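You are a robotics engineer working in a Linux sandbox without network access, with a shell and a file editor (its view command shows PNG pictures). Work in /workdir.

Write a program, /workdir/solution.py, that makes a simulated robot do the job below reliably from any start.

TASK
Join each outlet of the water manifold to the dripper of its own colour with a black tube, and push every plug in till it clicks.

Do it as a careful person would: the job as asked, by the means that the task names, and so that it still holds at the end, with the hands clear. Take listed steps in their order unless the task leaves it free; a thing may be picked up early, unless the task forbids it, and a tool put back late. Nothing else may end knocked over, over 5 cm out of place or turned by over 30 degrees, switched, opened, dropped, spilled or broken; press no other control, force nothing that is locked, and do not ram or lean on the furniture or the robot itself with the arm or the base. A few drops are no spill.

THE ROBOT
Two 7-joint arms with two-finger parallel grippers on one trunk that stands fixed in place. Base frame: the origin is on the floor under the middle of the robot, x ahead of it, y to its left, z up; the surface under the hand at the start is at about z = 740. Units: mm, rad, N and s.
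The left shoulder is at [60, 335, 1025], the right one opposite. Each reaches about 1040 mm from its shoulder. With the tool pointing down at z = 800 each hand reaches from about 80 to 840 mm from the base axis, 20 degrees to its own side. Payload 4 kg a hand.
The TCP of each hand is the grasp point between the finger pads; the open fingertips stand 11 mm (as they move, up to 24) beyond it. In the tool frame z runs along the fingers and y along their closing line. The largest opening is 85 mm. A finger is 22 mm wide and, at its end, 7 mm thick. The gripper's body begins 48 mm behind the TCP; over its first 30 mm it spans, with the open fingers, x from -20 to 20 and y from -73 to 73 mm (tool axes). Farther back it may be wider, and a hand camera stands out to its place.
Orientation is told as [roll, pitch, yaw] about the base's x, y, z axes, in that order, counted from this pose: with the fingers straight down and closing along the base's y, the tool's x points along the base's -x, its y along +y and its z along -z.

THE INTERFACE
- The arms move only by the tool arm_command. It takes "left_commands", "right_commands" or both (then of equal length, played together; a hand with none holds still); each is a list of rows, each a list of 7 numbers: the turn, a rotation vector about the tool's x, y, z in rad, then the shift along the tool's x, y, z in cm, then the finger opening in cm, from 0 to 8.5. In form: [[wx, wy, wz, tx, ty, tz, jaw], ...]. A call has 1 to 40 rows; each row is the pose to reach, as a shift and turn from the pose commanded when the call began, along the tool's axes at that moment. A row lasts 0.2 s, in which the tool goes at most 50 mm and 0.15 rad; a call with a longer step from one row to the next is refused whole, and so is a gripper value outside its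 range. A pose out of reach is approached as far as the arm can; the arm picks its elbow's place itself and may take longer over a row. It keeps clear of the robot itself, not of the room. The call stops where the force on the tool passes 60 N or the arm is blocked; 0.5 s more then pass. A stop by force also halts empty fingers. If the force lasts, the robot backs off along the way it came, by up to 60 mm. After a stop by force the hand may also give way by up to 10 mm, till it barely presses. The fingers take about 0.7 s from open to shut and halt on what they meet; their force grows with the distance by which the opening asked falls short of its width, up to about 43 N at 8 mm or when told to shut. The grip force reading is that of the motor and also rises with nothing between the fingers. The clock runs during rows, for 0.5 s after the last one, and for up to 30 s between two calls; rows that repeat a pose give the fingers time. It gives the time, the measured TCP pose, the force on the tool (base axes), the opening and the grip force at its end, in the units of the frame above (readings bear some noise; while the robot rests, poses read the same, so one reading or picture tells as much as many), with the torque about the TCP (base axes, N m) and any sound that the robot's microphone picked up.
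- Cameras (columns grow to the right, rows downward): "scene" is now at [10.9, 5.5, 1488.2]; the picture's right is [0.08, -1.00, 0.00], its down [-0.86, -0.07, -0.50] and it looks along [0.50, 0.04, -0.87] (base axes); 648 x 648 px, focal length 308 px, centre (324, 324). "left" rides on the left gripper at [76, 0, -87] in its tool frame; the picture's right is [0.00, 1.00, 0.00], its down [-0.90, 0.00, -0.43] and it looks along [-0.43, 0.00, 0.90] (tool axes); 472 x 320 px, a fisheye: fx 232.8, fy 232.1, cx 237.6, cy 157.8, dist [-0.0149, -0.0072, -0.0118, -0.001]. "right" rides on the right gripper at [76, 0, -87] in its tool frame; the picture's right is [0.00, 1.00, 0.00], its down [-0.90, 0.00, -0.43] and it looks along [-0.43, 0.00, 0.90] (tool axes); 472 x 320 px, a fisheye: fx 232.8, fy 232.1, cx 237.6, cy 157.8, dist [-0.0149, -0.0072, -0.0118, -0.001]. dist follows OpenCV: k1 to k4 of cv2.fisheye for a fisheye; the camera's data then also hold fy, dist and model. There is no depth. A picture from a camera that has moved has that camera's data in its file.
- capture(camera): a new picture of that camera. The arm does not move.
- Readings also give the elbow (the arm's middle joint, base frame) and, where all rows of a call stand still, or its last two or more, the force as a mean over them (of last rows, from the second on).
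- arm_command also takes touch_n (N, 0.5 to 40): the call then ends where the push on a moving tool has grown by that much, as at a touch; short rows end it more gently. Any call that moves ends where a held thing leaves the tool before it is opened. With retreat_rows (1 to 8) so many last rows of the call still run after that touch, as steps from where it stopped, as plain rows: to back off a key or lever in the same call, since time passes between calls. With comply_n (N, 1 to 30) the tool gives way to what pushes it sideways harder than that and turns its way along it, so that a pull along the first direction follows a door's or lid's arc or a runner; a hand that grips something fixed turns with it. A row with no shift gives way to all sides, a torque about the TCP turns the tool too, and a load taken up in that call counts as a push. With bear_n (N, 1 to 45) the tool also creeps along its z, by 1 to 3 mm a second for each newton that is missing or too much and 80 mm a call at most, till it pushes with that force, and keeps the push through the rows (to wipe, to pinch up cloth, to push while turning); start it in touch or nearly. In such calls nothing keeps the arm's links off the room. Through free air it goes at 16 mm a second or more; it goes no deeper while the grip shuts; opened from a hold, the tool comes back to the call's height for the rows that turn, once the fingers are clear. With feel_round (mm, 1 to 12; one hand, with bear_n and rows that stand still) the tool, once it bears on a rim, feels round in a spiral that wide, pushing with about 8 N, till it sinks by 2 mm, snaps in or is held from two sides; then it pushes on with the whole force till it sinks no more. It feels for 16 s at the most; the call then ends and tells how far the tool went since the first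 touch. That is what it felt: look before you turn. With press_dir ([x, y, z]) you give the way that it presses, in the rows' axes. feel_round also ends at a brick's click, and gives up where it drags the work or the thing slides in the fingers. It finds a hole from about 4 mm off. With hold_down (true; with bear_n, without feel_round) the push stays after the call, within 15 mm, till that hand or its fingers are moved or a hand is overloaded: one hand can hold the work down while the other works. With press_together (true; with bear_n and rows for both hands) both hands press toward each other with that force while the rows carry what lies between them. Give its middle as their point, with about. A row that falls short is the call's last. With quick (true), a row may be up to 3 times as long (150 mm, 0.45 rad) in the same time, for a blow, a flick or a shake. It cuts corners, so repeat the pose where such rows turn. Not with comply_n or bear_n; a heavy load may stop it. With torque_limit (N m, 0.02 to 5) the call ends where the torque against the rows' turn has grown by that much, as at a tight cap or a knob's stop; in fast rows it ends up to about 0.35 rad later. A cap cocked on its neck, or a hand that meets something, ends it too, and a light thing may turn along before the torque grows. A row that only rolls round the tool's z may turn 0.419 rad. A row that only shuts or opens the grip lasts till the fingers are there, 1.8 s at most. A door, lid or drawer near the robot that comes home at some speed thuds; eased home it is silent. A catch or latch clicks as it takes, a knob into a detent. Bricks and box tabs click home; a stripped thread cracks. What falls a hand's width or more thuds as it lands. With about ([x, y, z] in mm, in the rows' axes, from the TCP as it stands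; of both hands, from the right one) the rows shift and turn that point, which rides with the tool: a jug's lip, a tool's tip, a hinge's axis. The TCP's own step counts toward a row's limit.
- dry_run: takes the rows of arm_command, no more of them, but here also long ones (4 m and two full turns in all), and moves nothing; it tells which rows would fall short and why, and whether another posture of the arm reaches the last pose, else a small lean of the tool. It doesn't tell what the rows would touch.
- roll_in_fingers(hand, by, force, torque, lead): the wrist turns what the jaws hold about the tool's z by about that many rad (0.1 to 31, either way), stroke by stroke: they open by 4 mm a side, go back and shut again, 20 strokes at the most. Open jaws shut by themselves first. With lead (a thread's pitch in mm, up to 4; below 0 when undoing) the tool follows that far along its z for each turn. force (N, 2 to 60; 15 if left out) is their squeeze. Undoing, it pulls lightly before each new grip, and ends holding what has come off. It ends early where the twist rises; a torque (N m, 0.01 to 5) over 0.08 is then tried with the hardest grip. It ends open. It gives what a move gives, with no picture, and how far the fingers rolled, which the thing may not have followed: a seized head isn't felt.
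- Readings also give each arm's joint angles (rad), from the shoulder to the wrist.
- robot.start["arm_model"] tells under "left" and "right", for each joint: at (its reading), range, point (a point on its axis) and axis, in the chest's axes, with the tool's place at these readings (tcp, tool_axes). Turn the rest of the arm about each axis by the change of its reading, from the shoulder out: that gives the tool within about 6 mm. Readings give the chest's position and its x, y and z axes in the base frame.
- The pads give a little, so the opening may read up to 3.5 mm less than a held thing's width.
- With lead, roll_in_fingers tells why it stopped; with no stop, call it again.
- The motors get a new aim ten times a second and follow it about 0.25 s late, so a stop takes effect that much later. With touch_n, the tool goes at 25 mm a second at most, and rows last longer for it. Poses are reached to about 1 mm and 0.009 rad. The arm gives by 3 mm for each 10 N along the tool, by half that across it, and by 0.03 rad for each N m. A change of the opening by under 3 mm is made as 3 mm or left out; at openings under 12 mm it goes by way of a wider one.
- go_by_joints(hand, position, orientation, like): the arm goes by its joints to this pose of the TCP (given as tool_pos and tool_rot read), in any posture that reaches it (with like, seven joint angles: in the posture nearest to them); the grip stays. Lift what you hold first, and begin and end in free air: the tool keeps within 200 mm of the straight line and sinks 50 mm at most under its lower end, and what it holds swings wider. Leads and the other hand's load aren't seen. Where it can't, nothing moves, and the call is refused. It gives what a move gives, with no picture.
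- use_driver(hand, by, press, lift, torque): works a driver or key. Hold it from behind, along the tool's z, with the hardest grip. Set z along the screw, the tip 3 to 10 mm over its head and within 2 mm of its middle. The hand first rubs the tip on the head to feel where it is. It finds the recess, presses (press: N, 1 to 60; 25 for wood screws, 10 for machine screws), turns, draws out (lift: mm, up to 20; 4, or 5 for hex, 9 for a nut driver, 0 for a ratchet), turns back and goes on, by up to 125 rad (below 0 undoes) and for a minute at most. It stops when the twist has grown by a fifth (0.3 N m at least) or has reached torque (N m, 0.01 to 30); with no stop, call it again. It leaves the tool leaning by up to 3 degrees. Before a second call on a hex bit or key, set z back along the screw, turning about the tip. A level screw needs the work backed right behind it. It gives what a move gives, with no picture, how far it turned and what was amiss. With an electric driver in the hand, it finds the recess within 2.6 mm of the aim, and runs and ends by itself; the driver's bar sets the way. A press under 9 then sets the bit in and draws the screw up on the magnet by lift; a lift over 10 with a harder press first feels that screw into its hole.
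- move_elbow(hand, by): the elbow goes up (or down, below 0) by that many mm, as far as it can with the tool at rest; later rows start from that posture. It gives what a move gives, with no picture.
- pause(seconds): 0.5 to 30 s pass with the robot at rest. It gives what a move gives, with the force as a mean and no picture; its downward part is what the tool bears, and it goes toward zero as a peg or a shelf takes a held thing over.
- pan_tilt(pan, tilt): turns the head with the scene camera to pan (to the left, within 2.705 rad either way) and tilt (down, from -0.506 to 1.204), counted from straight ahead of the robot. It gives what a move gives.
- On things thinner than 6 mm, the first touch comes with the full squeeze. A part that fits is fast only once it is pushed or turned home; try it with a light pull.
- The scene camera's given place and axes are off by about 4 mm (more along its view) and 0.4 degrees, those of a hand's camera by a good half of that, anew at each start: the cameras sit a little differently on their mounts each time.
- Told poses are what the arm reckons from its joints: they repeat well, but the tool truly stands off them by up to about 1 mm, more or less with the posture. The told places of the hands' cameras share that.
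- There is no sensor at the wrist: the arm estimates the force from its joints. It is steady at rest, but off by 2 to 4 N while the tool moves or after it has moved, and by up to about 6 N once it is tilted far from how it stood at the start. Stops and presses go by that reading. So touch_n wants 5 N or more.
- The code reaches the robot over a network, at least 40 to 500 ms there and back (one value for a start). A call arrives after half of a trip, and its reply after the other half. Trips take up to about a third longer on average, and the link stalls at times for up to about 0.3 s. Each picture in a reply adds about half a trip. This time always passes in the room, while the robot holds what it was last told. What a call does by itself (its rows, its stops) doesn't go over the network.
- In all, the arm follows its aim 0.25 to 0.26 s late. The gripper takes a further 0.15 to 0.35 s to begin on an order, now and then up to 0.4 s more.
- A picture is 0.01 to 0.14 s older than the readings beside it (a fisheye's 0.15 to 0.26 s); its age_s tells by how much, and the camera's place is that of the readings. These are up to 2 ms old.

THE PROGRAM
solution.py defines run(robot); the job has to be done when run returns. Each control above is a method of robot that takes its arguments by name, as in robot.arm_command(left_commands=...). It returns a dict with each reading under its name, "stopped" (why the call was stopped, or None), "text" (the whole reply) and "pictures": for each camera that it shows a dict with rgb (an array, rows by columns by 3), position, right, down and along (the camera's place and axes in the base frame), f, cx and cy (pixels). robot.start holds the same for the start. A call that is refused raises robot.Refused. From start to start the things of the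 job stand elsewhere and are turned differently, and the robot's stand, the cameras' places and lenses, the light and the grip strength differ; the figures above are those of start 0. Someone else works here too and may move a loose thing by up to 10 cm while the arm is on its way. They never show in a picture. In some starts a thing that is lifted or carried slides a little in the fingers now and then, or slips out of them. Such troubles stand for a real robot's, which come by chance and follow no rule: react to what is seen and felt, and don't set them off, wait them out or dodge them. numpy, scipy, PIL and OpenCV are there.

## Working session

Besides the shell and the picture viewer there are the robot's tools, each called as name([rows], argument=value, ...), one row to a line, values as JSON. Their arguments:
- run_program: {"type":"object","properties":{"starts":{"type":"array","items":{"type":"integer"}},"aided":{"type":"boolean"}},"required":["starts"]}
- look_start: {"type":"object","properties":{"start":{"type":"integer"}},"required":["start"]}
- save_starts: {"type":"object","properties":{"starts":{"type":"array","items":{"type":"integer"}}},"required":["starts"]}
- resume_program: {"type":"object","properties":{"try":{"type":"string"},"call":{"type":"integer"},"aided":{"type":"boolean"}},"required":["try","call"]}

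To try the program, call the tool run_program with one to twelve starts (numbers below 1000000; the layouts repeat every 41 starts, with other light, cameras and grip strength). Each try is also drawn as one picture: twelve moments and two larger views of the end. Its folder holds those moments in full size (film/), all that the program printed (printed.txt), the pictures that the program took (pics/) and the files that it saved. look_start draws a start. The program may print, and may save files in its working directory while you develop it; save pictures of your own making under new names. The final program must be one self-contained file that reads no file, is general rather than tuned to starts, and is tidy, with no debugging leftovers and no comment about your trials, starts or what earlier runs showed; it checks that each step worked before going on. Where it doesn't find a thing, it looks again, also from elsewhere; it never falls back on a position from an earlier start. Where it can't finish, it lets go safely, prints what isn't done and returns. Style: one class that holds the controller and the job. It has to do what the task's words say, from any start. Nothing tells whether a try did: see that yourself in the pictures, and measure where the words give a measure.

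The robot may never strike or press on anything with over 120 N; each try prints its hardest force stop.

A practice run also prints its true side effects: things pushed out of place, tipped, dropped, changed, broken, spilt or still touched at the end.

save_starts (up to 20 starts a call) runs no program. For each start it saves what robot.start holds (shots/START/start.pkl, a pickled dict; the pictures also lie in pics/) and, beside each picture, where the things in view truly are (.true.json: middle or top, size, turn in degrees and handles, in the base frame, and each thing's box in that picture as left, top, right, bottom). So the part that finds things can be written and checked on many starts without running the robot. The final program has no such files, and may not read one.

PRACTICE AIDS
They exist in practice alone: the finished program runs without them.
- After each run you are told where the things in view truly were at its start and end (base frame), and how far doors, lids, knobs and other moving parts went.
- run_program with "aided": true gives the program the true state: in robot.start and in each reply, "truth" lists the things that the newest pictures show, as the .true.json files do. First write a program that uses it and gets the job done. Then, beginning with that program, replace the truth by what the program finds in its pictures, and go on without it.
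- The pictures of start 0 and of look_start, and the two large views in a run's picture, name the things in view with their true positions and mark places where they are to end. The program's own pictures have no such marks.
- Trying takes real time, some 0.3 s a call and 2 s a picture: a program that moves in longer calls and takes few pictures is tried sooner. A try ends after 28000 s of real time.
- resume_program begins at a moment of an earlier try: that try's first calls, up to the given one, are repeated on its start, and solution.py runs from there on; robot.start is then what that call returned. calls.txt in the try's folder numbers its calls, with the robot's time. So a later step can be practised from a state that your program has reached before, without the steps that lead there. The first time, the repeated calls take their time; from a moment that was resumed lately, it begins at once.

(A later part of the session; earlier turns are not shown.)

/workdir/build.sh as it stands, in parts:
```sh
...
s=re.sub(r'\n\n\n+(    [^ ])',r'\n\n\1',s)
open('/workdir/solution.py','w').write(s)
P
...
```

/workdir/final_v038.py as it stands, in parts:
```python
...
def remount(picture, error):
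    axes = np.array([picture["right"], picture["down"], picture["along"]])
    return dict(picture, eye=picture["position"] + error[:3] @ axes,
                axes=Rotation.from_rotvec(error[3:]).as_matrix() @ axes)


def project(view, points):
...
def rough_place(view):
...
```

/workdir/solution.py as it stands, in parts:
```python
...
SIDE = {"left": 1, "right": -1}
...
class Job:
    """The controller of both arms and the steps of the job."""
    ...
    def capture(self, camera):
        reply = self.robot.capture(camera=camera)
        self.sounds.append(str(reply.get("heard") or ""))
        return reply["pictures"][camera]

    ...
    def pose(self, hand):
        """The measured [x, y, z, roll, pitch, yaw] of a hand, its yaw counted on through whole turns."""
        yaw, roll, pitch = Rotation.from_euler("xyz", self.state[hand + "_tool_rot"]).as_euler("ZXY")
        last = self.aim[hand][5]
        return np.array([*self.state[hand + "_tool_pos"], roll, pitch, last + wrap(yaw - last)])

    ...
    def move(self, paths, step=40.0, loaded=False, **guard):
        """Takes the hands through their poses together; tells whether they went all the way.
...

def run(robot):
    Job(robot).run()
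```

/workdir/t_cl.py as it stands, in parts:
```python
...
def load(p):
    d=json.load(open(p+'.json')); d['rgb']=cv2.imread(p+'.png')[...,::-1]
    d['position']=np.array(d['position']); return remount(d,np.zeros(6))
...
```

run_program(starts=[29,30,31,32,33,34,35,36,37,38,39,40])

```text
start 29: the program ran to its end; ended at 1197 s after 513 calls; force stops 0; side effects: none; picture: runs/038_start29/film.png
truly, at the start (base frame, mm): drip tube middle [532.0, 317.0, 743.0]; tube plug middle [455.0, 390.0, 747.0], turned -122.0 degrees; tube plug middle [433.0, 354.0, 747.0], turned -122.0 degrees; drip tube middle [481.0, 175.0, 743.0]; tube plug middle [381.0, 211.0, 747.0], turned -99.0 degrees; tube plug middle [378.0, 175.0, 747.0], turned -101.0 degrees; drip tube middle [524.0, 115.0, 745.0]; tube plug middle [421.0, 99.0, 748.0], turned -69.0 degrees; tube plug middle [432.0, 64.0, 747.0], turned -72.0 degrees; drip tube middle [525.0, -51.0, 743.0]; tube plug middle [440.0, 10.0, 747.0], turned -117.0 degrees; tube plug middle [421.0, -27.0, 747.0], turned -117.0 degrees; drip tube middle [540.0, -155.0, 745.0]; tube plug middle [457.0, -88.0, 747.0], turned -118.0 degrees; tube plug middle [439.0, -127.0, 748.0], turned -117.0 degrees; drip tube middle [500.0, -232.0, 743.0]
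truly, at the end (base frame, mm): drip tube middle [488.0, 224.0, 798.0]; tube plug middle [545.0, 159.0, 774.0], turned 90.0 degrees; tube plug middle [616.0, 235.0, 844.0], turned 90.0 degrees; drip tube middle [493.0, 137.0, 790.0]; tube plug middle [615.0, 83.0, 844.0], turned 89.0 degrees; tube plug middle [545.0, 235.0, 774.0], turned 91.0 degrees; drip tube middle [496.0, -15.0, 784.0]; tube plug middle [615.0, -69.0, 844.0], turned 90.0 degrees; tube plug middle [545.0, 83.0, 774.0], turned 91.0 degrees; drip tube middle [502.0, -120.0, 782.0]; tube plug middle [545.0, -69.0, 774.0], turned 90.0 degrees; tube plug middle [615.0, -145.0, 844.0], turned 90.0 degrees; drip tube middle [497.0, -64.0, 795.0]; tube plug middle [615.0, 7.0, 844.0], turned 89.0 degrees; tube plug middle [545.0, -145.0, 774.0], turned 90.0 degrees; drip tube middle [491.0, 103.0, 794.0]

start 30: the program ran to its end; ended at 1075 s after 463 calls; force stops 0; side effects: none; picture: runs/038_start30/film.png
truly, at the start (base frame, mm): drip tube middle [538.0, 320.0, 743.0]; tube plug middle [438.0, 286.0, 747.0], turned -59.0 degrees; tube plug middle [460.0, 249.0, 747.0], turned -59.0 degrees; drip tube middle [530.0, 93.0, 743.0]; tube plug middle [432.0, 130.0, 747.0], turned -99.0 degrees; tube plug middle [425.0, 88.0, 747.0], turned -99.0 degrees; drip tube middle [582.0, -8.0, 743.0]; tube plug middle [477.0, 2.0, 747.0], turned -84.0 degrees; tube plug middle [482.0, -40.0, 747.0], turned -84.0 degrees; drip tube middle [523.0, -105.0, 743.0]; tube plug middle [421.0, -78.0, 747.0], turned -93.0 degrees; tube plug middle [419.0, -120.0, 747.0], turned -93.0 degrees; drip tube middle [492.0, -186.0, 743.0]; tube plug middle [387.0, -178.0, 747.0], turned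 -82.0 degrees; tube plug middle [392.0, -220.0, 747.0], turned -83.0 degrees; drip tube middle [527.0, -339.0, 743.0]
truly, at the end (base frame, mm): drip tube middle [542.0, -114.0, 793.0]; tube plug middle [665.0, -169.0, 844.0], turned 90.0 degrees; tube plug middle [595.0, -17.0, 774.0], turned 90.0 degrees; drip tube middle [551.0, -3.0, 780.0]; tube plug middle [665.0, 59.0, 844.0], turned 90.0 degrees; tube plug middle [595.0, -93.0, 774.0], turned 90.0 degrees; drip tube middle [547.0, 110.0, 779.0]; tube plug middle [665.0, 135.0, 844.0], turned 90.0 degrees; tube plug middle [595.0, 59.0, 774.0], turned 90.0 degrees; drip tube middle [541.0, -237.0, 795.0]; tube plug middle [665.0, -245.0, 844.0], turned 90.0 degrees; tube plug middle [595.0, -169.0, 774.0], turned 90.0 degrees; drip tube middle [544.0, -148.0, 788.0]; tube plug middle [595.0, -245.0, 774.0], turned 89.0 degrees; tube plug middle [665.0, -93.0, 844.0], turned 90.0 degrees; drip tube middle [549.0, 48.0, 785.0]

start 31: the program ran to its end; ended at 1362 s after 549 calls; force stops 0; side effects: none; picture: runs/038_start31/film.png
truly, at the start (base frame, mm): drip tube middle [646.0, 257.0, 744.0]; tube plug middle [568.0, 328.0, 747.0], turned -122.0 degrees; tube plug middle [549.0, 296.0, 748.0], turned -122.0 degrees; drip tube middle [529.0, 224.0, 743.0]; tube plug middle [433.0, 180.0, 747.0], turned -54.0 degrees; tube plug middle [457.0, 146.0, 747.0], turned -54.0 degrees; drip tube middle [656.0, -28.0, 744.0]; tube plug middle [551.0, -16.0, 747.0], turned -85.0 degrees; tube plug middle [556.0, -38.0, 748.0], turned -99.0 degrees; drip tube middle [580.0, -83.0, 746.0]; tube plug middle [478.0, -92.0, 748.0], turned -72.0 degrees; tube plug middle [483.0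, -134.0, 747.0], turned -72.0 degrees; drip tube middle [648.0, -254.0, 743.0]; tube plug middle [566.0, -188.0, 747.0], turned -117.0 degrees; tube plug middle [547.0, -226.0, 747.0], turned -117.0 degrees; drip tube middle [614.0, -390.0, 743.0]
truly, at the end (base frame, mm): drip tube middle [592.0, -114.0, 793.0]; tube plug middle [715.0, -169.0, 844.0], turned 90.0 degrees; tube plug middle [645.0, -17.0, 774.0], turned 90.0 degrees; drip tube middle [593.0, -235.0, 791.0]; tube plug middle [645.0, -169.0, 774.0], turned -90.0 degrees; tube plug middle [715.0, -245.0, 844.0], turned -90.0 degrees; drip tube middle [607.0, -6.0, 776.0]; tube plug middle [715.0, 59.0, 844.0], turned 90.0 degrees; tube plug middle [645.0, -93.0, 774.0], turned 90.0 degrees; drip tube middle [600.0, -148.0, 782.0]; tube plug middle [715.0, -93.0, 844.0], turned 116.0 degrees; tube plug middle [645.0, -245.0, 774.0], turned -91.0 degrees; drip tube middle [596.0, 106.0, 778.0]; tube plug middle [645.0, 59.0, 774.0], turned 90.0 degrees; tube plug middle [715.0, 135.0, 844.0], turned 91.0 degrees; drip tube middle [592.0, 40.0, 793.0]

start 32: the program ran to its end; ended at 968 s after 430 calls; force stops 0; side effects: none; picture: runs/038_start32/film.png
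truly, at the start (base frame, mm): drip tube middle [467.0, 276.0, 743.0]; tube plug middle [393.0, 351.0, 747.0], turned -124.0 degrees; tube plug middle [370.0, 316.0, 747.0], turned -124.0 degrees; drip tube middle [468.0, 81.0, 743.0]; tube plug middle [374.0, 129.0, 747.0], turned -106.0 degrees; tube plug middle [363.0, 89.0, 747.0], turned -106.0 degrees; drip tube middle [382.0, 15.0, 743.0]; tube plug middle [282.0, 48.0, 747.0], turned -96.0 degrees; tube plug middle [277.0, 6.0, 747.0], turned -97.0 degrees; drip tube middle [501.0, -105.0, 744.0]; tube plug middle [412.0, -51.0, 747.0], turned -114.0 degrees; tube plug middle [395.0, -89.0, 747.0], turned -114.0 degrees; drip tube middle [447.0, -161.0, 743.0]; tube plug middle [358.0, -138.0, 747.0], turned -94.0 degrees; tube plug middle [354.0, -180.0, 747.0], turned -95.0 degrees; drip tube middle [515.0, -325.0, 743.0]
truly, at the end (base frame, mm): drip tube middle [445.0, 104.0, 795.0]; tube plug middle [495.0, 185.0, 774.0], turned 89.0 degrees; tube plug middle [565.0, 33.0, 845.0], turned 91.0 degrees; drip tube middle [445.0, 156.0, 779.0]; tube plug middle [495.0, 109.0, 774.0], turned 90.0 degrees; tube plug middle [565.0, 185.0, 844.0], turned 90.0 degrees; drip tube middle [450.0, -183.0, 780.0]; tube plug middle [495.0, -119.0, 774.0], turned 90.0 degrees; tube plug middle [565.0, -195.0, 844.0], turned 90.0 degrees; drip tube middle [446.0, 52.0, 785.0]; tube plug middle [495.0, -43.0, 774.0], turned 90.0 degrees; tube plug middle [565.0, 109.0, 844.0], turned 90.0 degrees; drip tube middle [447.0, -107.0, 788.0]; tube plug middle [495.0, -195.0, 774.0], turned 89.0 degrees; tube plug middle [565.0, -43.0, 844.0], turned 91.0 degrees; drip tube middle [442.0, -64.0, 795.0]

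start 33: the program ran to its end; ended at 1136 s after 494 calls; force stops 0; side effects: none; picture: runs/038_start33/film.png
truly, at the start (base frame, mm): drip tube middle [588.0, 459.0, 743.0]; tube plug middle [483.0, 454.0, 747.0], turned -76.0 degrees; tube plug middle [493.0, 414.0, 747.0], turned -76.0 degrees; drip tube middle [573.0, 330.0, 743.0]; tube plug middle [477.0, 287.0, 747.0], turned -55.0 degrees; tube plug middle [501.0, 253.0, 747.0], turned -55.0 degrees; drip tube middle [614.0, 163.0, 743.0]; tube plug middle [514.0, 196.0, 747.0], turned -88.0 degrees; tube plug middle [515.0, 154.0, 747.0], turned -88.0 degrees; drip tube middle [542.0, 52.0, 745.0]; tube plug middle [460.0, 117.0, 747.0], turned -113.0 degrees; tube plug middle [431.0, 63.0, 748.0], turned -105.0 degrees; drip tube middle [545.0, 8.0, 745.0]; tube plug middle [440.0, -16.0, 747.0], turned -68.0 degrees; tube plug middle [461.0, -50.0, 747.0], turned -68.0 degrees; drip tube middle [574.0, -104.0, 743.0]
truly, at the end (base frame, mm): drip tube middle [541.0, -2.0, 796.0]; tube plug middle [595.0, -95.0, 774.0], turned 90.0 degrees; tube plug middle [665.0, 57.0, 844.0], turned 90.0 degrees; drip tube middle [549.0, 272.0, 779.0]; tube plug middle [665.0, 285.0, 844.0], turned 90.0 degrees; tube plug middle [595.0, 209.0, 773.0], turned 89.0 degrees; drip tube middle [557.0, 202.0, 779.0]; tube plug middle [595.0, 285.0, 774.0], turned 90.0 degrees; tube plug middle [665.0, 133.0, 844.0], turned 90.0 degrees; drip tube middle [555.0, 53.0, 788.0]; tube plug middle [595.0, 133.0, 774.0], turned -90.0 degrees; tube plug middle [665.0, -19.0, 844.0], turned -90.0 degrees; drip tube middle [546.0, -65.0, 778.0]; tube plug middle [665.0, -95.0, 844.0], turned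 89.0 degrees; tube plug middle [595.0, -19.0, 774.0], turned 89.0 degrees; drip tube middle [544.0, 159.0, 793.0]

start 34: the program ran to its end; ended at 1069 s after 427 calls; force stops 0; side effects: none; picture: runs/038_start34/film.png
truly, at the start (base frame, mm): drip tube middle [557.0, 436.0, 743.0]; tube plug middle [453.0, 421.0, 747.0], turned -70.0 degrees; tube plug middle [467.0, 381.0, 747.0], turned -70.0 degrees; drip tube middle [460.0, 184.0, 743.0]; tube plug middle [361.0, 222.0, 747.0], turned -101.0 degrees; tube plug middle [354.0, 181.0, 747.0], turned -98.0 degrees; drip tube middle [522.0, 116.0, 743.0]; tube plug middle [416.0, 106.0, 747.0], turned -74.0 degrees; tube plug middle [429.0, 66.0, 747.0], turned -72.0 degrees; drip tube middle [500.0, 26.0, 743.0]; tube plug middle [395.0, 10.0, 747.0], turned -70.0 degrees; tube plug middle [410.0, -30.0, 747.0], turned -70.0 degrees; drip tube middle [479.0, -107.0, 743.0]; tube plug middle [375.0, -86.0, 747.0], turned -90.0 degrees; tube plug middle [376.0, -128.0, 747.0], turned -90.0 degrees; drip tube middle [571.0, -210.0, 743.0]
truly, at the end (base frame, mm): drip tube middle [492.0, -49.0, 792.0]; tube plug middle [545.0, -145.0, 774.0], turned 89.0 degrees; tube plug middle [615.0, 7.0, 844.0], turned 90.0 degrees; drip tube middle [489.0, 224.0, 798.0]; tube plug middle [545.0, 159.0, 774.0], turned 90.0 degrees; tube plug middle [616.0, 235.0, 844.0], turned 90.0 degrees; drip tube middle [497.0, -16.0, 783.0]; tube plug middle [615.0, -69.0, 844.0], turned 90.0 degrees; tube plug middle [545.0, 83.0, 774.0], turned 90.0 degrees; drip tube middle [497.0, -120.0, 780.0]; tube plug middle [545.0, -69.0, 774.0], turned 90.0 degrees; tube plug middle [615.0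, -145.0, 844.0], turned 89.0 degrees; drip tube middle [500.0, 135.0, 779.0]; tube plug middle [615.0, 83.0, 844.0], turned 89.0 degrees; tube plug middle [545.0, 235.0, 774.0], turned 90.0 degrees; drip tube middle [508.0, 102.0, 780.0]

start 35: the program ran to its end; ended at 1002 s after 446 calls; force stops 0; side effects: none; picture: runs/038_start35/film.png
truly, at the start (base frame, mm): drip tube middle [548.0, 234.0, 743.0]; tube plug middle [443.0, 233.0, 747.0], turned -78.0 degrees; tube plug middle [452.0, 192.0, 747.0], turned -78.0 degrees; drip tube middle [578.0, 18.0, 743.0]; tube plug middle [483.0, 63.0, 747.0], turned -103.0 degrees; tube plug middle [473.0, 22.0, 747.0], turned -104.0 degrees; drip tube middle [487.0, 9.0, 748.0]; tube plug middle [388.0, -15.0, 747.0], turned -69.0 degrees; tube plug middle [403.0, -54.0, 747.0], turned -69.0 degrees; drip tube middle [477.0, -62.0, 743.0]; tube plug middle [382.0, -108.0, 747.0], turned -53.0 degrees; tube plug middle [408.0, -142.0, 747.0], turned -53.0 degrees; drip tube middle [505.0, -264.0, 743.0]; tube plug middle [407.0, -224.0, 747.0], turned -101.0 degrees; tube plug middle [399.0, -265.0, 747.0], turned -101.0 degrees; drip tube middle [486.0, -349.0, 743.0]
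truly, at the end (base frame, mm): drip tube middle [545.0, 2.0, 789.0]; tube plug middle [595.0, 85.0, 774.0], turned 90.0 degrees; tube plug middle [665.0, -67.0, 844.0], turned 90.0 degrees; drip tube middle [547.0, -45.0, 783.0]; tube plug middle [595.0, -143.0, 774.0], turned 89.0 degrees; tube plug middle [665.0, 9.0, 844.0], turned 90.0 degrees; drip tube middle [538.0, 61.0, 793.0]; tube plug middle [595.0, 9.0, 774.0], turned 90.0 degrees; tube plug middle [665.0, 85.0, 844.0], turned 90.0 degrees; drip tube middle [540.0, -286.0, 797.0]; tube plug middle [665.0, -295.0, 844.0], turned 90.0 degrees; tube plug middle [595.0, -219.0, 774.0], turned 90.0 degrees; drip tube middle [545.0, -198.0, 787.0]; tube plug middle [595.0, -295.0, 774.0], turned 89.0 degrees; tube plug middle [665.0, -143.0, 844.0], turned 90.0 degrees; drip tube middle [542.0, -164.0, 794.0]

start 36: the program ran to its end; ended at 1242 s after 471 calls; force stops 0; side effects: none; picture: runs/038_start36/film.png
truly, at the start (base frame, mm): drip tube middle [502.0, 85.0, 744.0]; tube plug middle [424.0, 147.0, 747.0], turned -127.0 degrees; tube plug middle [398.0, 113.0, 747.0], turned -127.0 degrees; drip tube middle [520.0, -24.0, 745.0]; tube plug middle [430.0, 33.0, 747.0], turned -111.0 degrees; tube plug middle [415.0, -16.0, 748.0], turned -106.0 degrees; drip tube middle [456.0, -46.0, 743.0]; tube plug middle [351.0, -37.0, 747.0], turned -84.0 degrees; tube plug middle [356.0, -78.0, 747.0], turned -84.0 degrees; drip tube middle [436.0, -173.0, 750.0]; tube plug middle [341.0, -132.0, 747.0], turned -103.0 degrees; tube plug middle [331.0, -173.0, 747.0], turned -103.0 degrees; drip tube middle [513.0, -191.0, 743.0]; tube plug middle [408.0, -203.0,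 747.0], turned -72.0 degrees; tube plug middle [421.0, -243.0, 747.0], turned -72.0 degrees; drip tube middle [535.0, -403.0, 743.0]
truly, at the end (base frame, mm): drip tube middle [493.0, -293.0, 797.0]; tube plug middle [615.0, -295.0, 844.0], turned 90.0 degrees; tube plug middle [545.0, -219.0, 774.0], turned 90.0 degrees; drip tube middle [498.0, 59.0, 778.0]; tube plug middle [615.0, 85.0, 844.0], turned 91.0 degrees; tube plug middle [545.0, 9.0, 774.0], turned 90.0 degrees; drip tube middle [499.0, -196.0, 779.0]; tube plug middle [545.0, -295.0, 774.0], turned 88.0 degrees; tube plug middle [615.0, -143.0, 844.0], turned 89.0 degrees; drip tube middle [500.0, -158.0, 785.0]; tube plug middle [545.0, -67.0, 774.0], turned 89.0 degrees; tube plug middle [615.0, -219.0, 844.0], turned 90.0 degrees; drip tube middle [498.0, -53.0, 780.0]; tube plug middle [615.0, 9.0, 844.0], turned 89.0 degrees; tube plug middle [545.0, -143.0, 774.0], turned 90.0 degrees; drip tube middle [492.0, -13.0, 792.0]

start 37: the program ran to its end; ended at 1127 s after 510 calls; force stops 0; side effects: none; picture: runs/038_start37/film.png
truly, at the start (base frame, mm): drip tube middle [538.0, 291.0, 743.0]; tube plug middle [437.0, 319.0, 747.0], turned -94.0 degrees; tube plug middle [434.0, 277.0, 747.0], turned -94.0 degrees; drip tube middle [535.0, 177.0, 743.0]; tube plug middle [430.0, 180.0, 747.0], turned -80.0 degrees; tube plug middle [437.0, 138.0, 747.0], turned -80.0 degrees; drip tube middle [552.0, 10.0, 743.0]; tube plug middle [450.0, 35.0, 747.0], turned -92.0 degrees; tube plug middle [448.0, -6.0, 747.0], turned -93.0 degrees; drip tube middle [445.0, -81.0, 743.0]; tube plug middle [353.0, -32.0, 747.0], turned -108.0 degrees; tube plug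 middle [342.0, -65.0, 747.0], turned -108.0 degrees; drip tube middle [477.0, -148.0, 745.0]; tube plug middle [373.0, -147.0, 748.0], turned -80.0 degrees; tube plug middle [375.0, -177.0, 747.0], turned -84.0 degrees; drip tube middle [480.0, -284.0, 743.0]
truly, at the end (base frame, mm): drip tube middle [492.0, -64.0, 793.0]; tube plug middle [615.0, -119.0, 844.0], turned 90.0 degrees; tube plug middle [545.0, 33.0, 774.0], turned 90.0 degrees; drip tube middle [498.0, 160.0, 780.0]; tube plug middle [615.0, 185.0, 844.0], turned 91.0 degrees; tube plug middle [545.0, 109.0, 774.0], turned 90.0 degrees; drip tube middle [501.0, 47.0, 781.0]; tube plug middle [615.0, 109.0, 844.0], turned 90.0 degrees; tube plug middle [545.0, -43.0, 774.0], turned 90.0 degrees; drip tube middle [495.0, -178.0, 784.0]; tube plug middle [545.0, -119.0, 774.0], turned 90.0 degrees; tube plug middle [615.0, -195.0, 844.0], turned 90.0 degrees; drip tube middle [503.0, -103.0, 784.0]; tube plug middle [545.0, -195.0, 774.0], turned -90.0 degrees; tube plug middle [615.0, -43.0, 844.0], turned -90.0 degrees; drip tube middle [493.0, 88.0, 792.0]

start 38: the program ran to its end; ended at 1194 s after 450 calls; force stops 0; side effects: none; picture: runs/038_start38/film.png
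truly, at the start (base frame, mm): drip tube middle [635.0, 239.0, 743.0]; tube plug middle [530.0, 250.0, 747.0], turned -84.0 degrees; tube plug middle [534.0, 208.0, 747.0], turned -84.0 degrees; drip tube middle [569.0, 171.0, 743.0]; tube plug middle [465.0, 184.0, 747.0], turned -85.0 degrees; tube plug middle [468.0, 142.0, 747.0], turned -85.0 degrees; drip tube middle [626.0, 75.0, 743.0]; tube plug middle [523.0, 97.0, 747.0], turned -91.0 degrees; tube plug middle [522.0, 55.0, 747.0], turned -91.0 degrees; drip tube middle [537.0, -64.0, 743.0]; tube plug middle [434.0, -39.0, 747.0], turned -92.0 degrees; tube plug middle [433.0, -81.0, 747.0], turned -92.0 degrees; drip tube middle [658.0, -119.0, 743.0]; tube plug middle [553.0, -128.0, 747.0], turned -74.0 degrees; tube plug middle [565.0, -168.0, 747.0], turned -74.0 degrees; drip tube middle [654.0, -333.0, 743.0]
truly, at the end (base frame, mm): drip tube middle [597.0, -181.0, 781.0]; tube plug middle [645.0, -119.0, 774.0], turned 89.0 degrees; tube plug middle [715.0, -195.0, 844.0], turned 90.0 degrees; drip tube middle [601.0, -110.0, 779.0]; tube plug middle [715.0, -43.0, 844.0], turned 89.0 degrees; tube plug middle [645.0, -195.0, 774.0], turned 90.0 degrees; drip tube middle [598.0, 160.0, 780.0]; tube plug middle [715.0, 185.0, 844.0], turned 91.0 degrees; tube plug middle [645.0, 109.0, 774.0], turned 90.0 degrees; drip tube middle [593.0, 101.0, 818.0]; tube plug middle [715.0, 33.0, 844.0], turned -89.0 degrees; tube plug middle [645.0, 185.0, 774.0], turned -90.0 degrees; drip tube middle [593.0, 54.0, 790.0]; tube plug middle [645.0, -43.0, 774.0], turned 89.0 degrees; tube plug middle [715.0, 109.0, 844.0], turned 90.0 degrees; drip tube middle [592.0, -64.0, 791.0]

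start 39: the program ran to its end; ended at 1055 s after 468 calls; force stops 0; side effects: none; picture: runs/038_start39/film.png
truly, at the start (base frame, mm): drip tube middle [578.0, 326.0, 743.0]; tube plug middle [473.0, 341.0, 747.0], turned -87.0 degrees; tube plug middle [476.0, 299.0, 747.0], turned -87.0 degrees; drip tube middle [517.0, 220.0, 743.0]; tube plug middle [420.0, 179.0, 747.0], turned -56.0 degrees; tube plug middle [443.0, 144.0, 747.0], turned -56.0 degrees; drip tube middle [500.0, 107.0, 743.0]; tube plug middle [402.0, 68.0, 747.0], turned -56.0 degrees; tube plug middle [425.0, 33.0, 747.0], turned -56.0 degrees; drip tube middle [560.0, -62.0, 743.0]; tube plug middle [460.0, -35.0, 747.0], turned -94.0 degrees; tube plug middle [454.0, -76.0, 747.0], turned -92.0 degrees; drip tube middle [522.0, -132.0, 743.0]; tube plug middle [416.0, -119.0, 747.0], turned -85.0 degrees; tube plug middle [421.0, -161.0, 747.0], turned -85.0 degrees; drip tube middle [565.0, -357.0, 743.0]
truly, at the end (base frame, mm): drip tube middle [542.0, -64.0, 793.0]; tube plug middle [665.0, -119.0, 844.0], turned 90.0 degrees; tube plug middle [595.0, 33.0, 774.0], turned 90.0 degrees; drip tube middle [546.0, 156.0, 779.0]; tube plug middle [595.0, 109.0, 774.0], turned 90.0 degrees; tube plug middle [665.0, 185.0, 844.0], turned 90.0 degrees; drip tube middle [548.0, -182.0, 779.0]; tube plug middle [595.0, -119.0, 774.0], turned 89.0 degrees; tube plug middle [665.0, -195.0, 844.0], turned 90.0 degrees; drip tube middle [552.0, 45.0, 780.0]; tube plug middle [666.0, 109.0, 844.0], turned 90.0 degrees; tube plug middle [595.0, -43.0, 774.0], turned 89.0 degrees; drip tube middle [552.0, -111.0, 780.0]; tube plug middle [665.0, -43.0, 844.0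], turned 89.0 degrees; tube plug middle [595.0, -195.0, 774.0], turned 90.0 degrees; drip tube middle [541.0, 91.0, 794.0]

start 40: the program ran to its end; ended at 1039 s after 470 calls; force stops 0; side effects: none; picture: runs/038_start40/film.png
truly, at the start (base frame, mm): drip tube middle [626.0, 156.0, 743.0]; tube plug middle [540.0, 208.0, 747.0], turned -103.0 degrees; tube plug middle [530.0, 167.0, 747.0], turned -103.0 degrees; drip tube middle [529.0, 34.0, 743.0]; tube plug middle [428.0, 63.0, 747.0], turned -95.0 degrees; tube plug middle [424.0, 22.0, 747.0], turned -95.0 degrees; drip tube middle [484.0, -49.0, 743.0]; tube plug middle [379.0, -36.0, 747.0], turned -85.0 degrees; tube plug middle [383.0, -78.0, 747.0], turned -86.0 degrees; drip tube middle [525.0, -136.0, 743.0]; tube plug middle [420.0, -130.0, 747.0], turned -82.0 degrees; tube plug middle [426.0, -172.0, 747.0], turned -82.0 degrees; drip tube middle [565.0, -243.0, 744.0]; tube plug middle [483.0, -209.0, 747.0], turned -90.0 degrees; tube plug middle [483.0, -251.0, 747.0], turned -90.0 degrees; drip tube middle [470.0, -372.0, 743.0]
truly, at the end (base frame, mm): drip tube middle [544.0, -164.0, 790.0]; tube plug middle [665.0, -219.0, 843.0], turned 89.0 degrees; tube plug middle [595.0, -67.0, 774.0], turned 91.0 degrees; drip tube middle [552.0, -52.0, 779.0]; tube plug middle [665.0, 9.0, 844.0], turned 89.0 degrees; tube plug middle [595.0, -143.0, 774.0], turned 90.0 degrees; drip tube middle [539.0, -286.0, 796.0]; tube plug middle [595.0, -219.0, 774.0], turned 91.0 degrees; drip tube middle [554.0, -221.0, 783.0]; tube plug middle [665.0, -143.0, 844.0], turned 90.0 degrees; tube plug middle [595.0, -295.0, 774.0], turned 90.0 degrees; drip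 tube middle [568.0, 67.0, 777.0]; tube plug middle [665.0, 85.0, 844.0], turned 90.0 degrees; tube plug middle [595.0, 9.0, 774.0], turned 90.0 degrees; drip tube middle [543.0, -13.0, 788.0]; tube plug middle [665.0, -67.0, 843.0], turned 89.0 degrees
```

```bash
cd /workdir && for s in $(seq 29 40); do d=runs/038_start$s; echo "== $s: printed: [$(cat $d/printed.txt | head -5)]"; done; ls runs/038_start31 runs/038_start31/film; sed -n '1,6p;200,206p' runs/038_start31/calls.txt | cut -c1-250; for s in $(seq 29 40); do echo $s snap $(grep -c snap runs/038_start$s/calls.txt) thud $(grep -c thud runs/038_start$s/calls.txt) pop $(grep -c pop runs/038_start$s/calls.txt); done
```

```text
== 29: printed: []
== 30: printed: []
== 31: printed: []
== 32: printed: []
== 33: printed: []
== 34: printed: []
== 35: printed: []
== 36: printed: []
== 37: printed: []
== 38: printed: []
== 39: printed: []
== 40: printed: []
runs/038_start31:
calls.txt
film
film.png
pics
printed.txt
solution.py

runs/038_start31/film:
00_0s.png
01_39s.png
02_94s.png
03_137s.png
04_200s.png
05_305s.png
06_455s.png
07_636s.png
08_874s.png
09_1024s.png
10_1209s.png
11_1362s.png
1 1.1 s arm_command
2 3.3 s go_by_joints
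3 4.4 s arm_command
4 6.7 s go_by_joints
5 8.1 s pan_tilt
6 8.3 s capture
200 530.8 s arm_command
201 532.3 s arm_command
202 533.6 s arm_command
203 535.6 s arm_command
204 537.9 s arm_command
205 540.1 s arm_command
206 541.4 s arm_command
29 snap 0 thud 0 pop 0
30 snap 0 thud 0 pop 0
31 snap 0 thud 0 pop 0
32 snap 0 thud 0 pop 0
33 snap 0 thud 0 pop 0
34 snap 0 thud 0 pop 0
35 snap 0 thud 0 pop 0
36 snap 0 thud 0 pop 0
37 snap 0 thud 0 pop 0
38 snap 0 thud 0 pop 0
39 snap 0 thud 0 pop 0
40 snap 0 thud 0 pop 0
```

View /workdir/runs/038_start31/film.png

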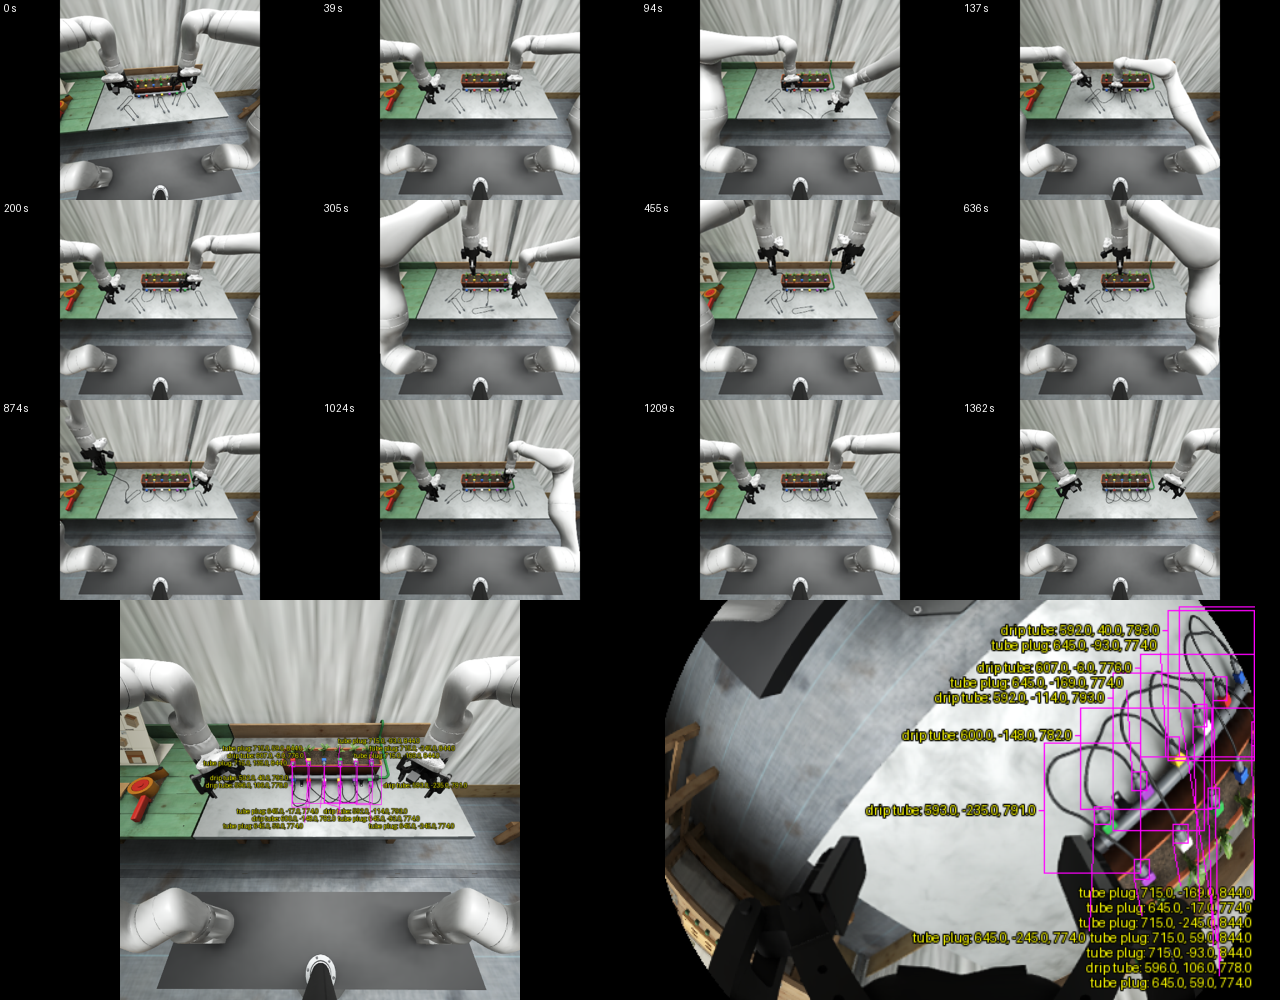

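```bash
cd /workdir && cmp solution.py final_v038.py && ls runs/038_start31/pics | tail -4 && for s in $(seq 29 40); do echo $s $(tail -1 runs/038_start$s/calls.txt); done
cat > inspect_tail.py <<'P'


def run(robot):
    job = Job(robot)
    for hand in SIDE:
        job.aim[hand] = job.pose(hand)
    plugs = {}

    def gather(camera):
        for t in robot.capture(camera=camera)["truth"]:
            if t["name"] == "tube plug":
                plugs[tuple(np.round(t["centre"], 0))] = t
    gather("scene")
    xs = [k[0] for k in plugs]; ys = [k[1] for k in plugs]
    x0, ym = min(xs), (min(ys) + max(ys)) / 2
    for out in (20, 150, 280):
        job.move({hand: [np.array([x0 - 90, ym + left, 980, 0, 0, 0])] for hand, left in zip(SIDE, (out, out - 300))})
        for hand in SIDE:
            gather(hand)
    seen = []
    for k, t in sorted(plugs.items(), key=lambda kt: (round(kt[0][2] / 35), -kt[0][1])):
        if all(np.linalg.norm(np.subtract(k, s)) > 5 for s in seen):
            seen.append(k)
    print(len(seen), [tuple(int(v) for v in k) for k in seen])
    print("tilts", [round(plugs[k].get("tilt", 0)) for k in seen])
P
python3 - <<'P'
s=open('/workdir/final_v038.py').read()
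s=s[:s.index('\n\ndef run(robot):')]+open('/workdir/inspect_tail.py').read()
open('/workdir/solution.py','w').write(s)
P
tail -30 solution.py | head -8
```

```text
565_right.json
565_right.png
583_right.json
583_right.png
29 513 1196.4 s go_by_joints
30 463 1074.5 s go_by_joints
31 549 1361.6 s go_by_joints
32 430 968.2 s go_by_joints
33 494 1135.4 s go_by_joints
34 427 1068.4 s go_by_joints
35 446 1001.7 s go_by_joints
36 471 1241.8 s go_by_joints
37 510 1126.5 s go_by_joints
38 450 1193.7 s go_by_joints
39 468 1055.4 s go_by_joints
40 470 1038.7 s go_by_joints
        for pair in self.open_pairs():
            outlet, dripper = (column + 1 for _, column in sorted(pair.values()))
            print(f"Not done: outlet {outlet} isn't joined to dripper {dripper}, counted from the left.")
        for row, column in self.unclicked:
            print(f"Not done: the plug in {('outlet', 'dripper')[row]} {column + 1} from the left didn't click.")


def run(robot):
```

resume_program(try="038_start31", call=549, aided=true)

```text
start 31: the program ran to its end; ended at 1371 s after 10 calls; force stops 0; side effects: none; picture: runs/039_start31/film.png
truly, at the start (base frame, mm): drip tube middle [646.0, 257.0, 744.0]; tube plug middle [568.0, 328.0, 747.0], turned -122.0 degrees; tube plug middle [549.0, 296.0, 748.0], turned -122.0 degrees; drip tube middle [529.0, 224.0, 743.0]; tube plug middle [433.0, 180.0, 747.0], turned -54.0 degrees; tube plug middle [457.0, 146.0, 747.0], turned -54.0 degrees; drip tube middle [656.0, -28.0, 744.0]; tube plug middle [551.0, -16.0, 747.0], turned -85.0 degrees; tube plug middle [556.0, -38.0, 748.0], turned -99.0 degrees; drip tube middle [580.0, -83.0, 746.0]; tube plug middle [478.0, -92.0, 748.0], turned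 -72.0 degrees; tube plug middle [483.0, -134.0, 747.0], turned -72.0 degrees; drip tube middle [648.0, -254.0, 743.0]; tube plug middle [566.0, -188.0, 747.0], turned -117.0 degrees; tube plug middle [547.0, -226.0, 747.0], turned -117.0 degrees; drip tube middle [614.0, -390.0, 743.0]
truly, at the end (base frame, mm): drip tube middle [592.0, -114.0, 793.0]; tube plug middle [715.0, -169.0, 844.0], turned 90.0 degrees; tube plug middle [645.0, -17.0, 774.0], turned 90.0 degrees; drip tube middle [593.0, -235.0, 791.0]; tube plug middle [645.0, -169.0, 774.0], turned -90.0 degrees; tube plug middle [715.0, -245.0, 844.0], turned -90.0 degrees; drip tube middle [607.0, -6.0, 776.0]; tube plug middle [715.0, 59.0, 844.0], turned 90.0 degrees; tube plug middle [645.0, -93.0, 774.0], turned 90.0 degrees; drip tube middle [600.0, -148.0, 782.0]; tube plug middle [715.0, -93.0, 844.0], turned 116.0 degrees; tube plug middle [645.0, -245.0, 774.0], turned -91.0 degrees; drip tube middle [596.0, 106.0, 778.0]; tube plug middle [645.0, 59.0, 774.0], turned 90.0 degrees; tube plug middle [715.0, 135.0, 844.0], turned 91.0 degrees; drip tube middle [592.0, 40.0, 793.0]
10 [(645, 59, 774), (645, -17, 774), (645, -93, 774), (645, -169, 774), (645, -245, 774), (715, 135, 844), (715, 59, 844), (715, -93, 844), (715, -169, 844), (715, -245, 844)]
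tilts [90, 90, 90, 91, 91, 90, 90, 91, 91, 90]
```

```bash
cd /workdir && cp solution.py inspect_full.py && cp final_v038.py solution.py && cmp solution.py runs/038_start31/solution.py && echo "restored = the version that ran"; ls runs/039_start31/pics | grep png | tail -8; python3 - <<'P'
import glob,cv2,numpy as np
fs=sorted(f for f in glob.glob('/workdir/runs/039_start31/pics/*.png') if 'scene' not in f)[-6:]
print(fs)
ims=[cv2.resize(cv2.imread(f)[:, :],None,fx=1.4,fy=1.4,interpolation=cv2.INTER_CUBIC) for f in fs]
cv2.imwrite('/workdir/v/insp31.png',np.vstack([np.hstack(ims[i:i+2]) for i in (0,2,4)]))
P
```

```text
restored = the version that ran
606_scene.png
608_left.png
609_right.png
611_left.png
612_right.png
614_left.png
615_right.png
['/workdir/runs/039_start31/pics/608_left.png', '/workdir/runs/039_start31/pics/609_right.png', '/workdir/runs/039_start31/pics/611_left.png', '/workdir/runs/039_start31/pics/612_right.png', '/workdir/runs/039_start31/pics/614_left.png', '/workdir/runs/039_start31/pics/615_right.png']
```

View /workdir/v/insp31.png

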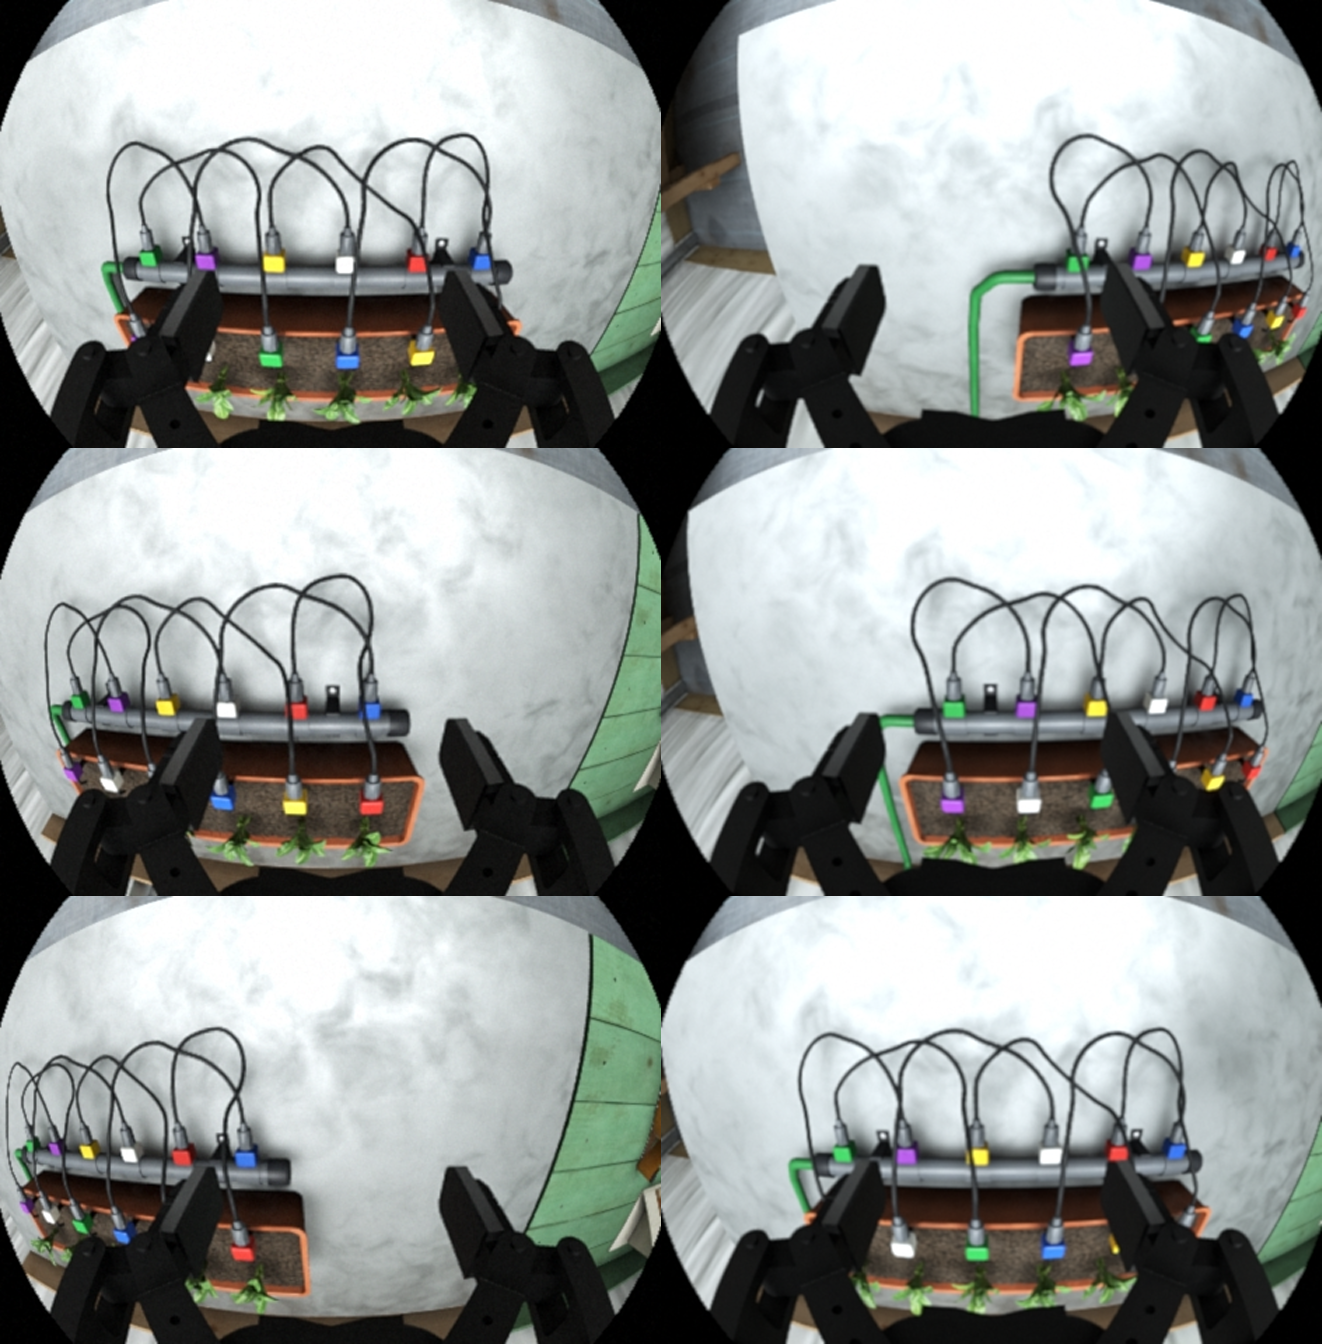

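```bash
cd /workdir && cat > endsheet.py <<'P'
import sys,glob,cv2,json,numpy as np
run=sys.argv[1]
ds=sorted(glob.glob(f'runs/{run}_start*'),key=lambda d:int(d.split('start')[1]))
tiles=[]
for d in ds:
    im=cv2.imread(sorted(glob.glob(d+'/film/*.png'))[-1])
    j=json.load(open(sorted(glob.glob(d+'/pics/*_scene.json'))[-1]))
    import importlib.util as u
    s=u.spec_from_file_location('s','final_v038.py');m=u.module_from_spec(s);s.loader.exec_module(m)
    pic={k:(np.array(v) if isinstance(v,list) else v) for k,v in j.items()}
    pic['rgb']=cv2.imread(sorted(glob.glob(d+'/pics/*_scene.png'))[-1])[...,::-1].copy()
    view=m.remount(pic,np.zeros(6)); place=m.rough_place(view)
    c=np.round(m.project(view,[place[0]-15,place[1],790])).astype(int)
    t=cv2.resize(im[c[1]-48:c[1]+48,c[0]-95:c[0]+95],None,fx=2.8,fy=2.8,interpolation=cv2.INTER_CUBIC)
    cv2.putText(t,d.split('start')[1],(4,22),0,0.8,(0,255,255),2); tiles.append(t)
    # rounds: pairs of left+right pictures from the first survey place
    n=0
    for f in sorted(glob.glob(d+'/pics/*_left.json')):
        p=np.array(json.load(open(f))['position'])
        n+=np.linalg.norm(p-[place[0]-140-76,place[1]+150,960+87])<25
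    print(d,'surveys',n-1)
while len(tiles)%3: tiles.append(np.zeros_like(tiles[0]))
cv2.imwrite('v/end.png',np.vstack([np.hstack(tiles[i:i+3]) for i in range(0,len(tiles),3)]))
P
python3 endsheet.py 038
```

```text
runs/038_start29 surveys 7
runs/038_start30 surveys 6
runs/038_start31 surveys 7
runs/038_start32 surveys 6
runs/038_start33 surveys 6
runs/038_start34 surveys 6
runs/038_start35 surveys 8
runs/038_start36 surveys 11
runs/038_start37 surveys 6
runs/038_start38 surveys 6
runs/038_start39 surveys 7
runs/038_start40 surveys 10
```

View /workdir/v/end.png

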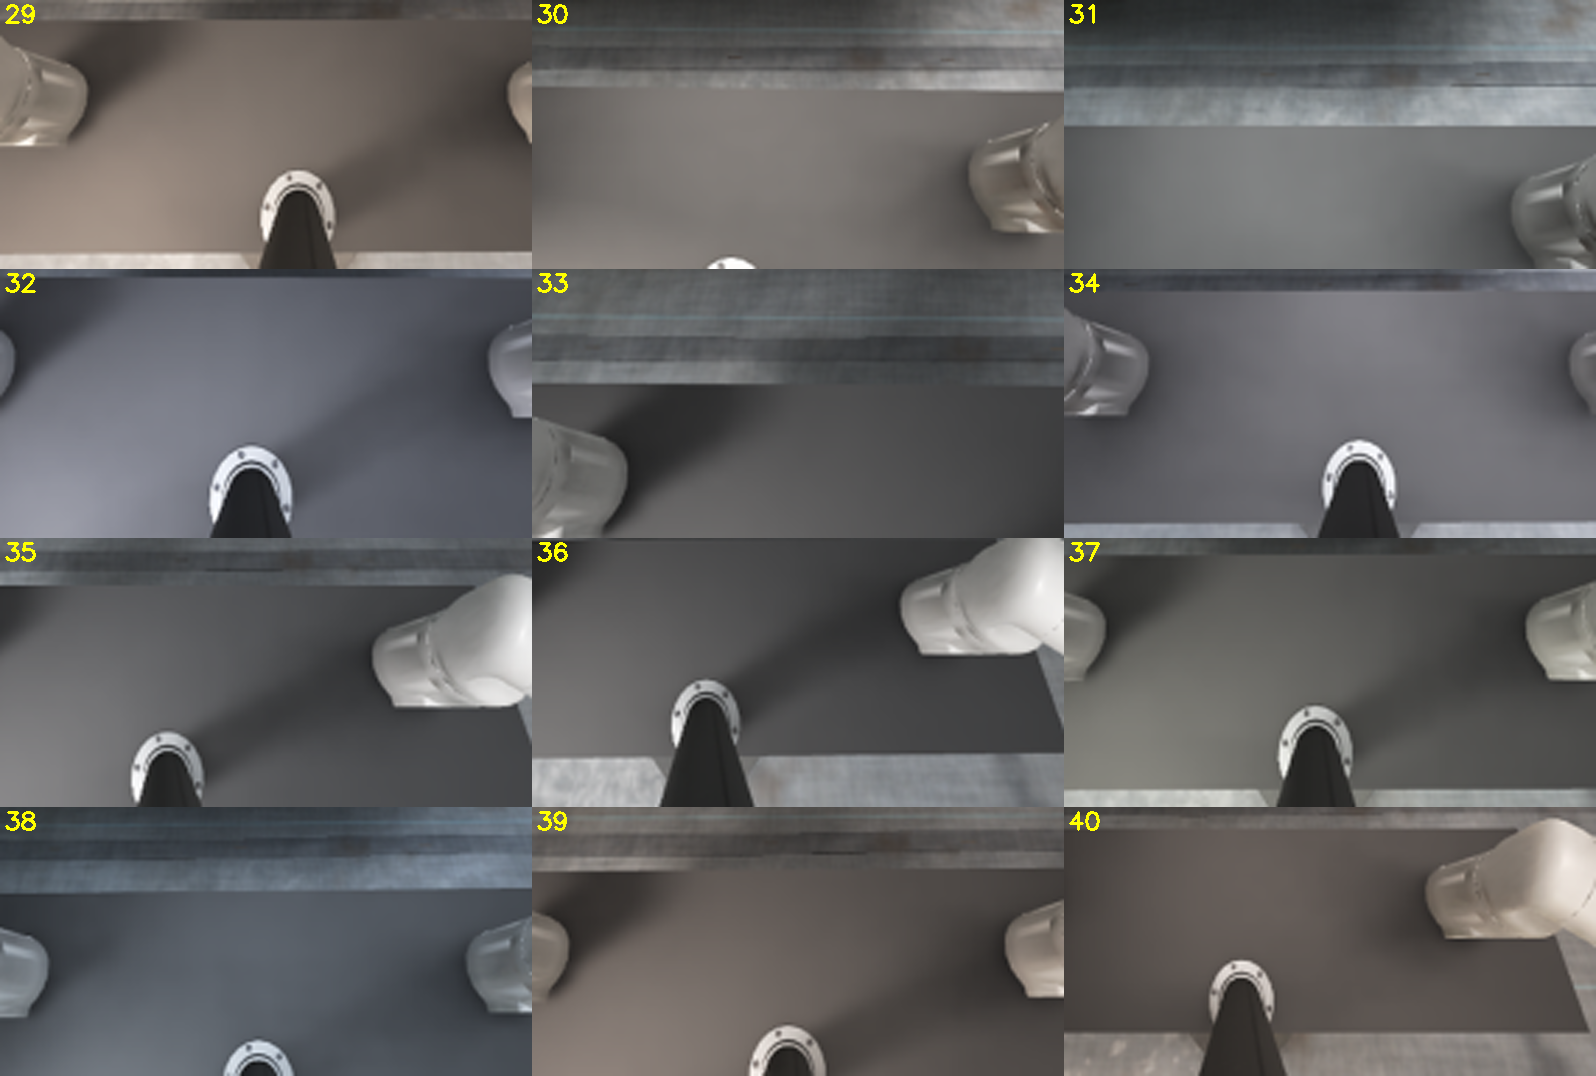

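```bash
cd /workdir && python3 -c "
import cv2;print(cv2.imread('runs/038_start31/film/11_1362s.png').shape)" && python3 - <<'P'
s=open('/workdir/endsheet.py').read()
s=s.replace("    j=json.load","    im=cv2.resize(im,(648,648),interpolation=cv2.INTER_CUBIC)\n    j=json.load")
open('/workdir/endsheet.py','w').write(s)
P
python3 endsheet.py 038 >/dev/null
```

```text
(400, 640, 3)
```

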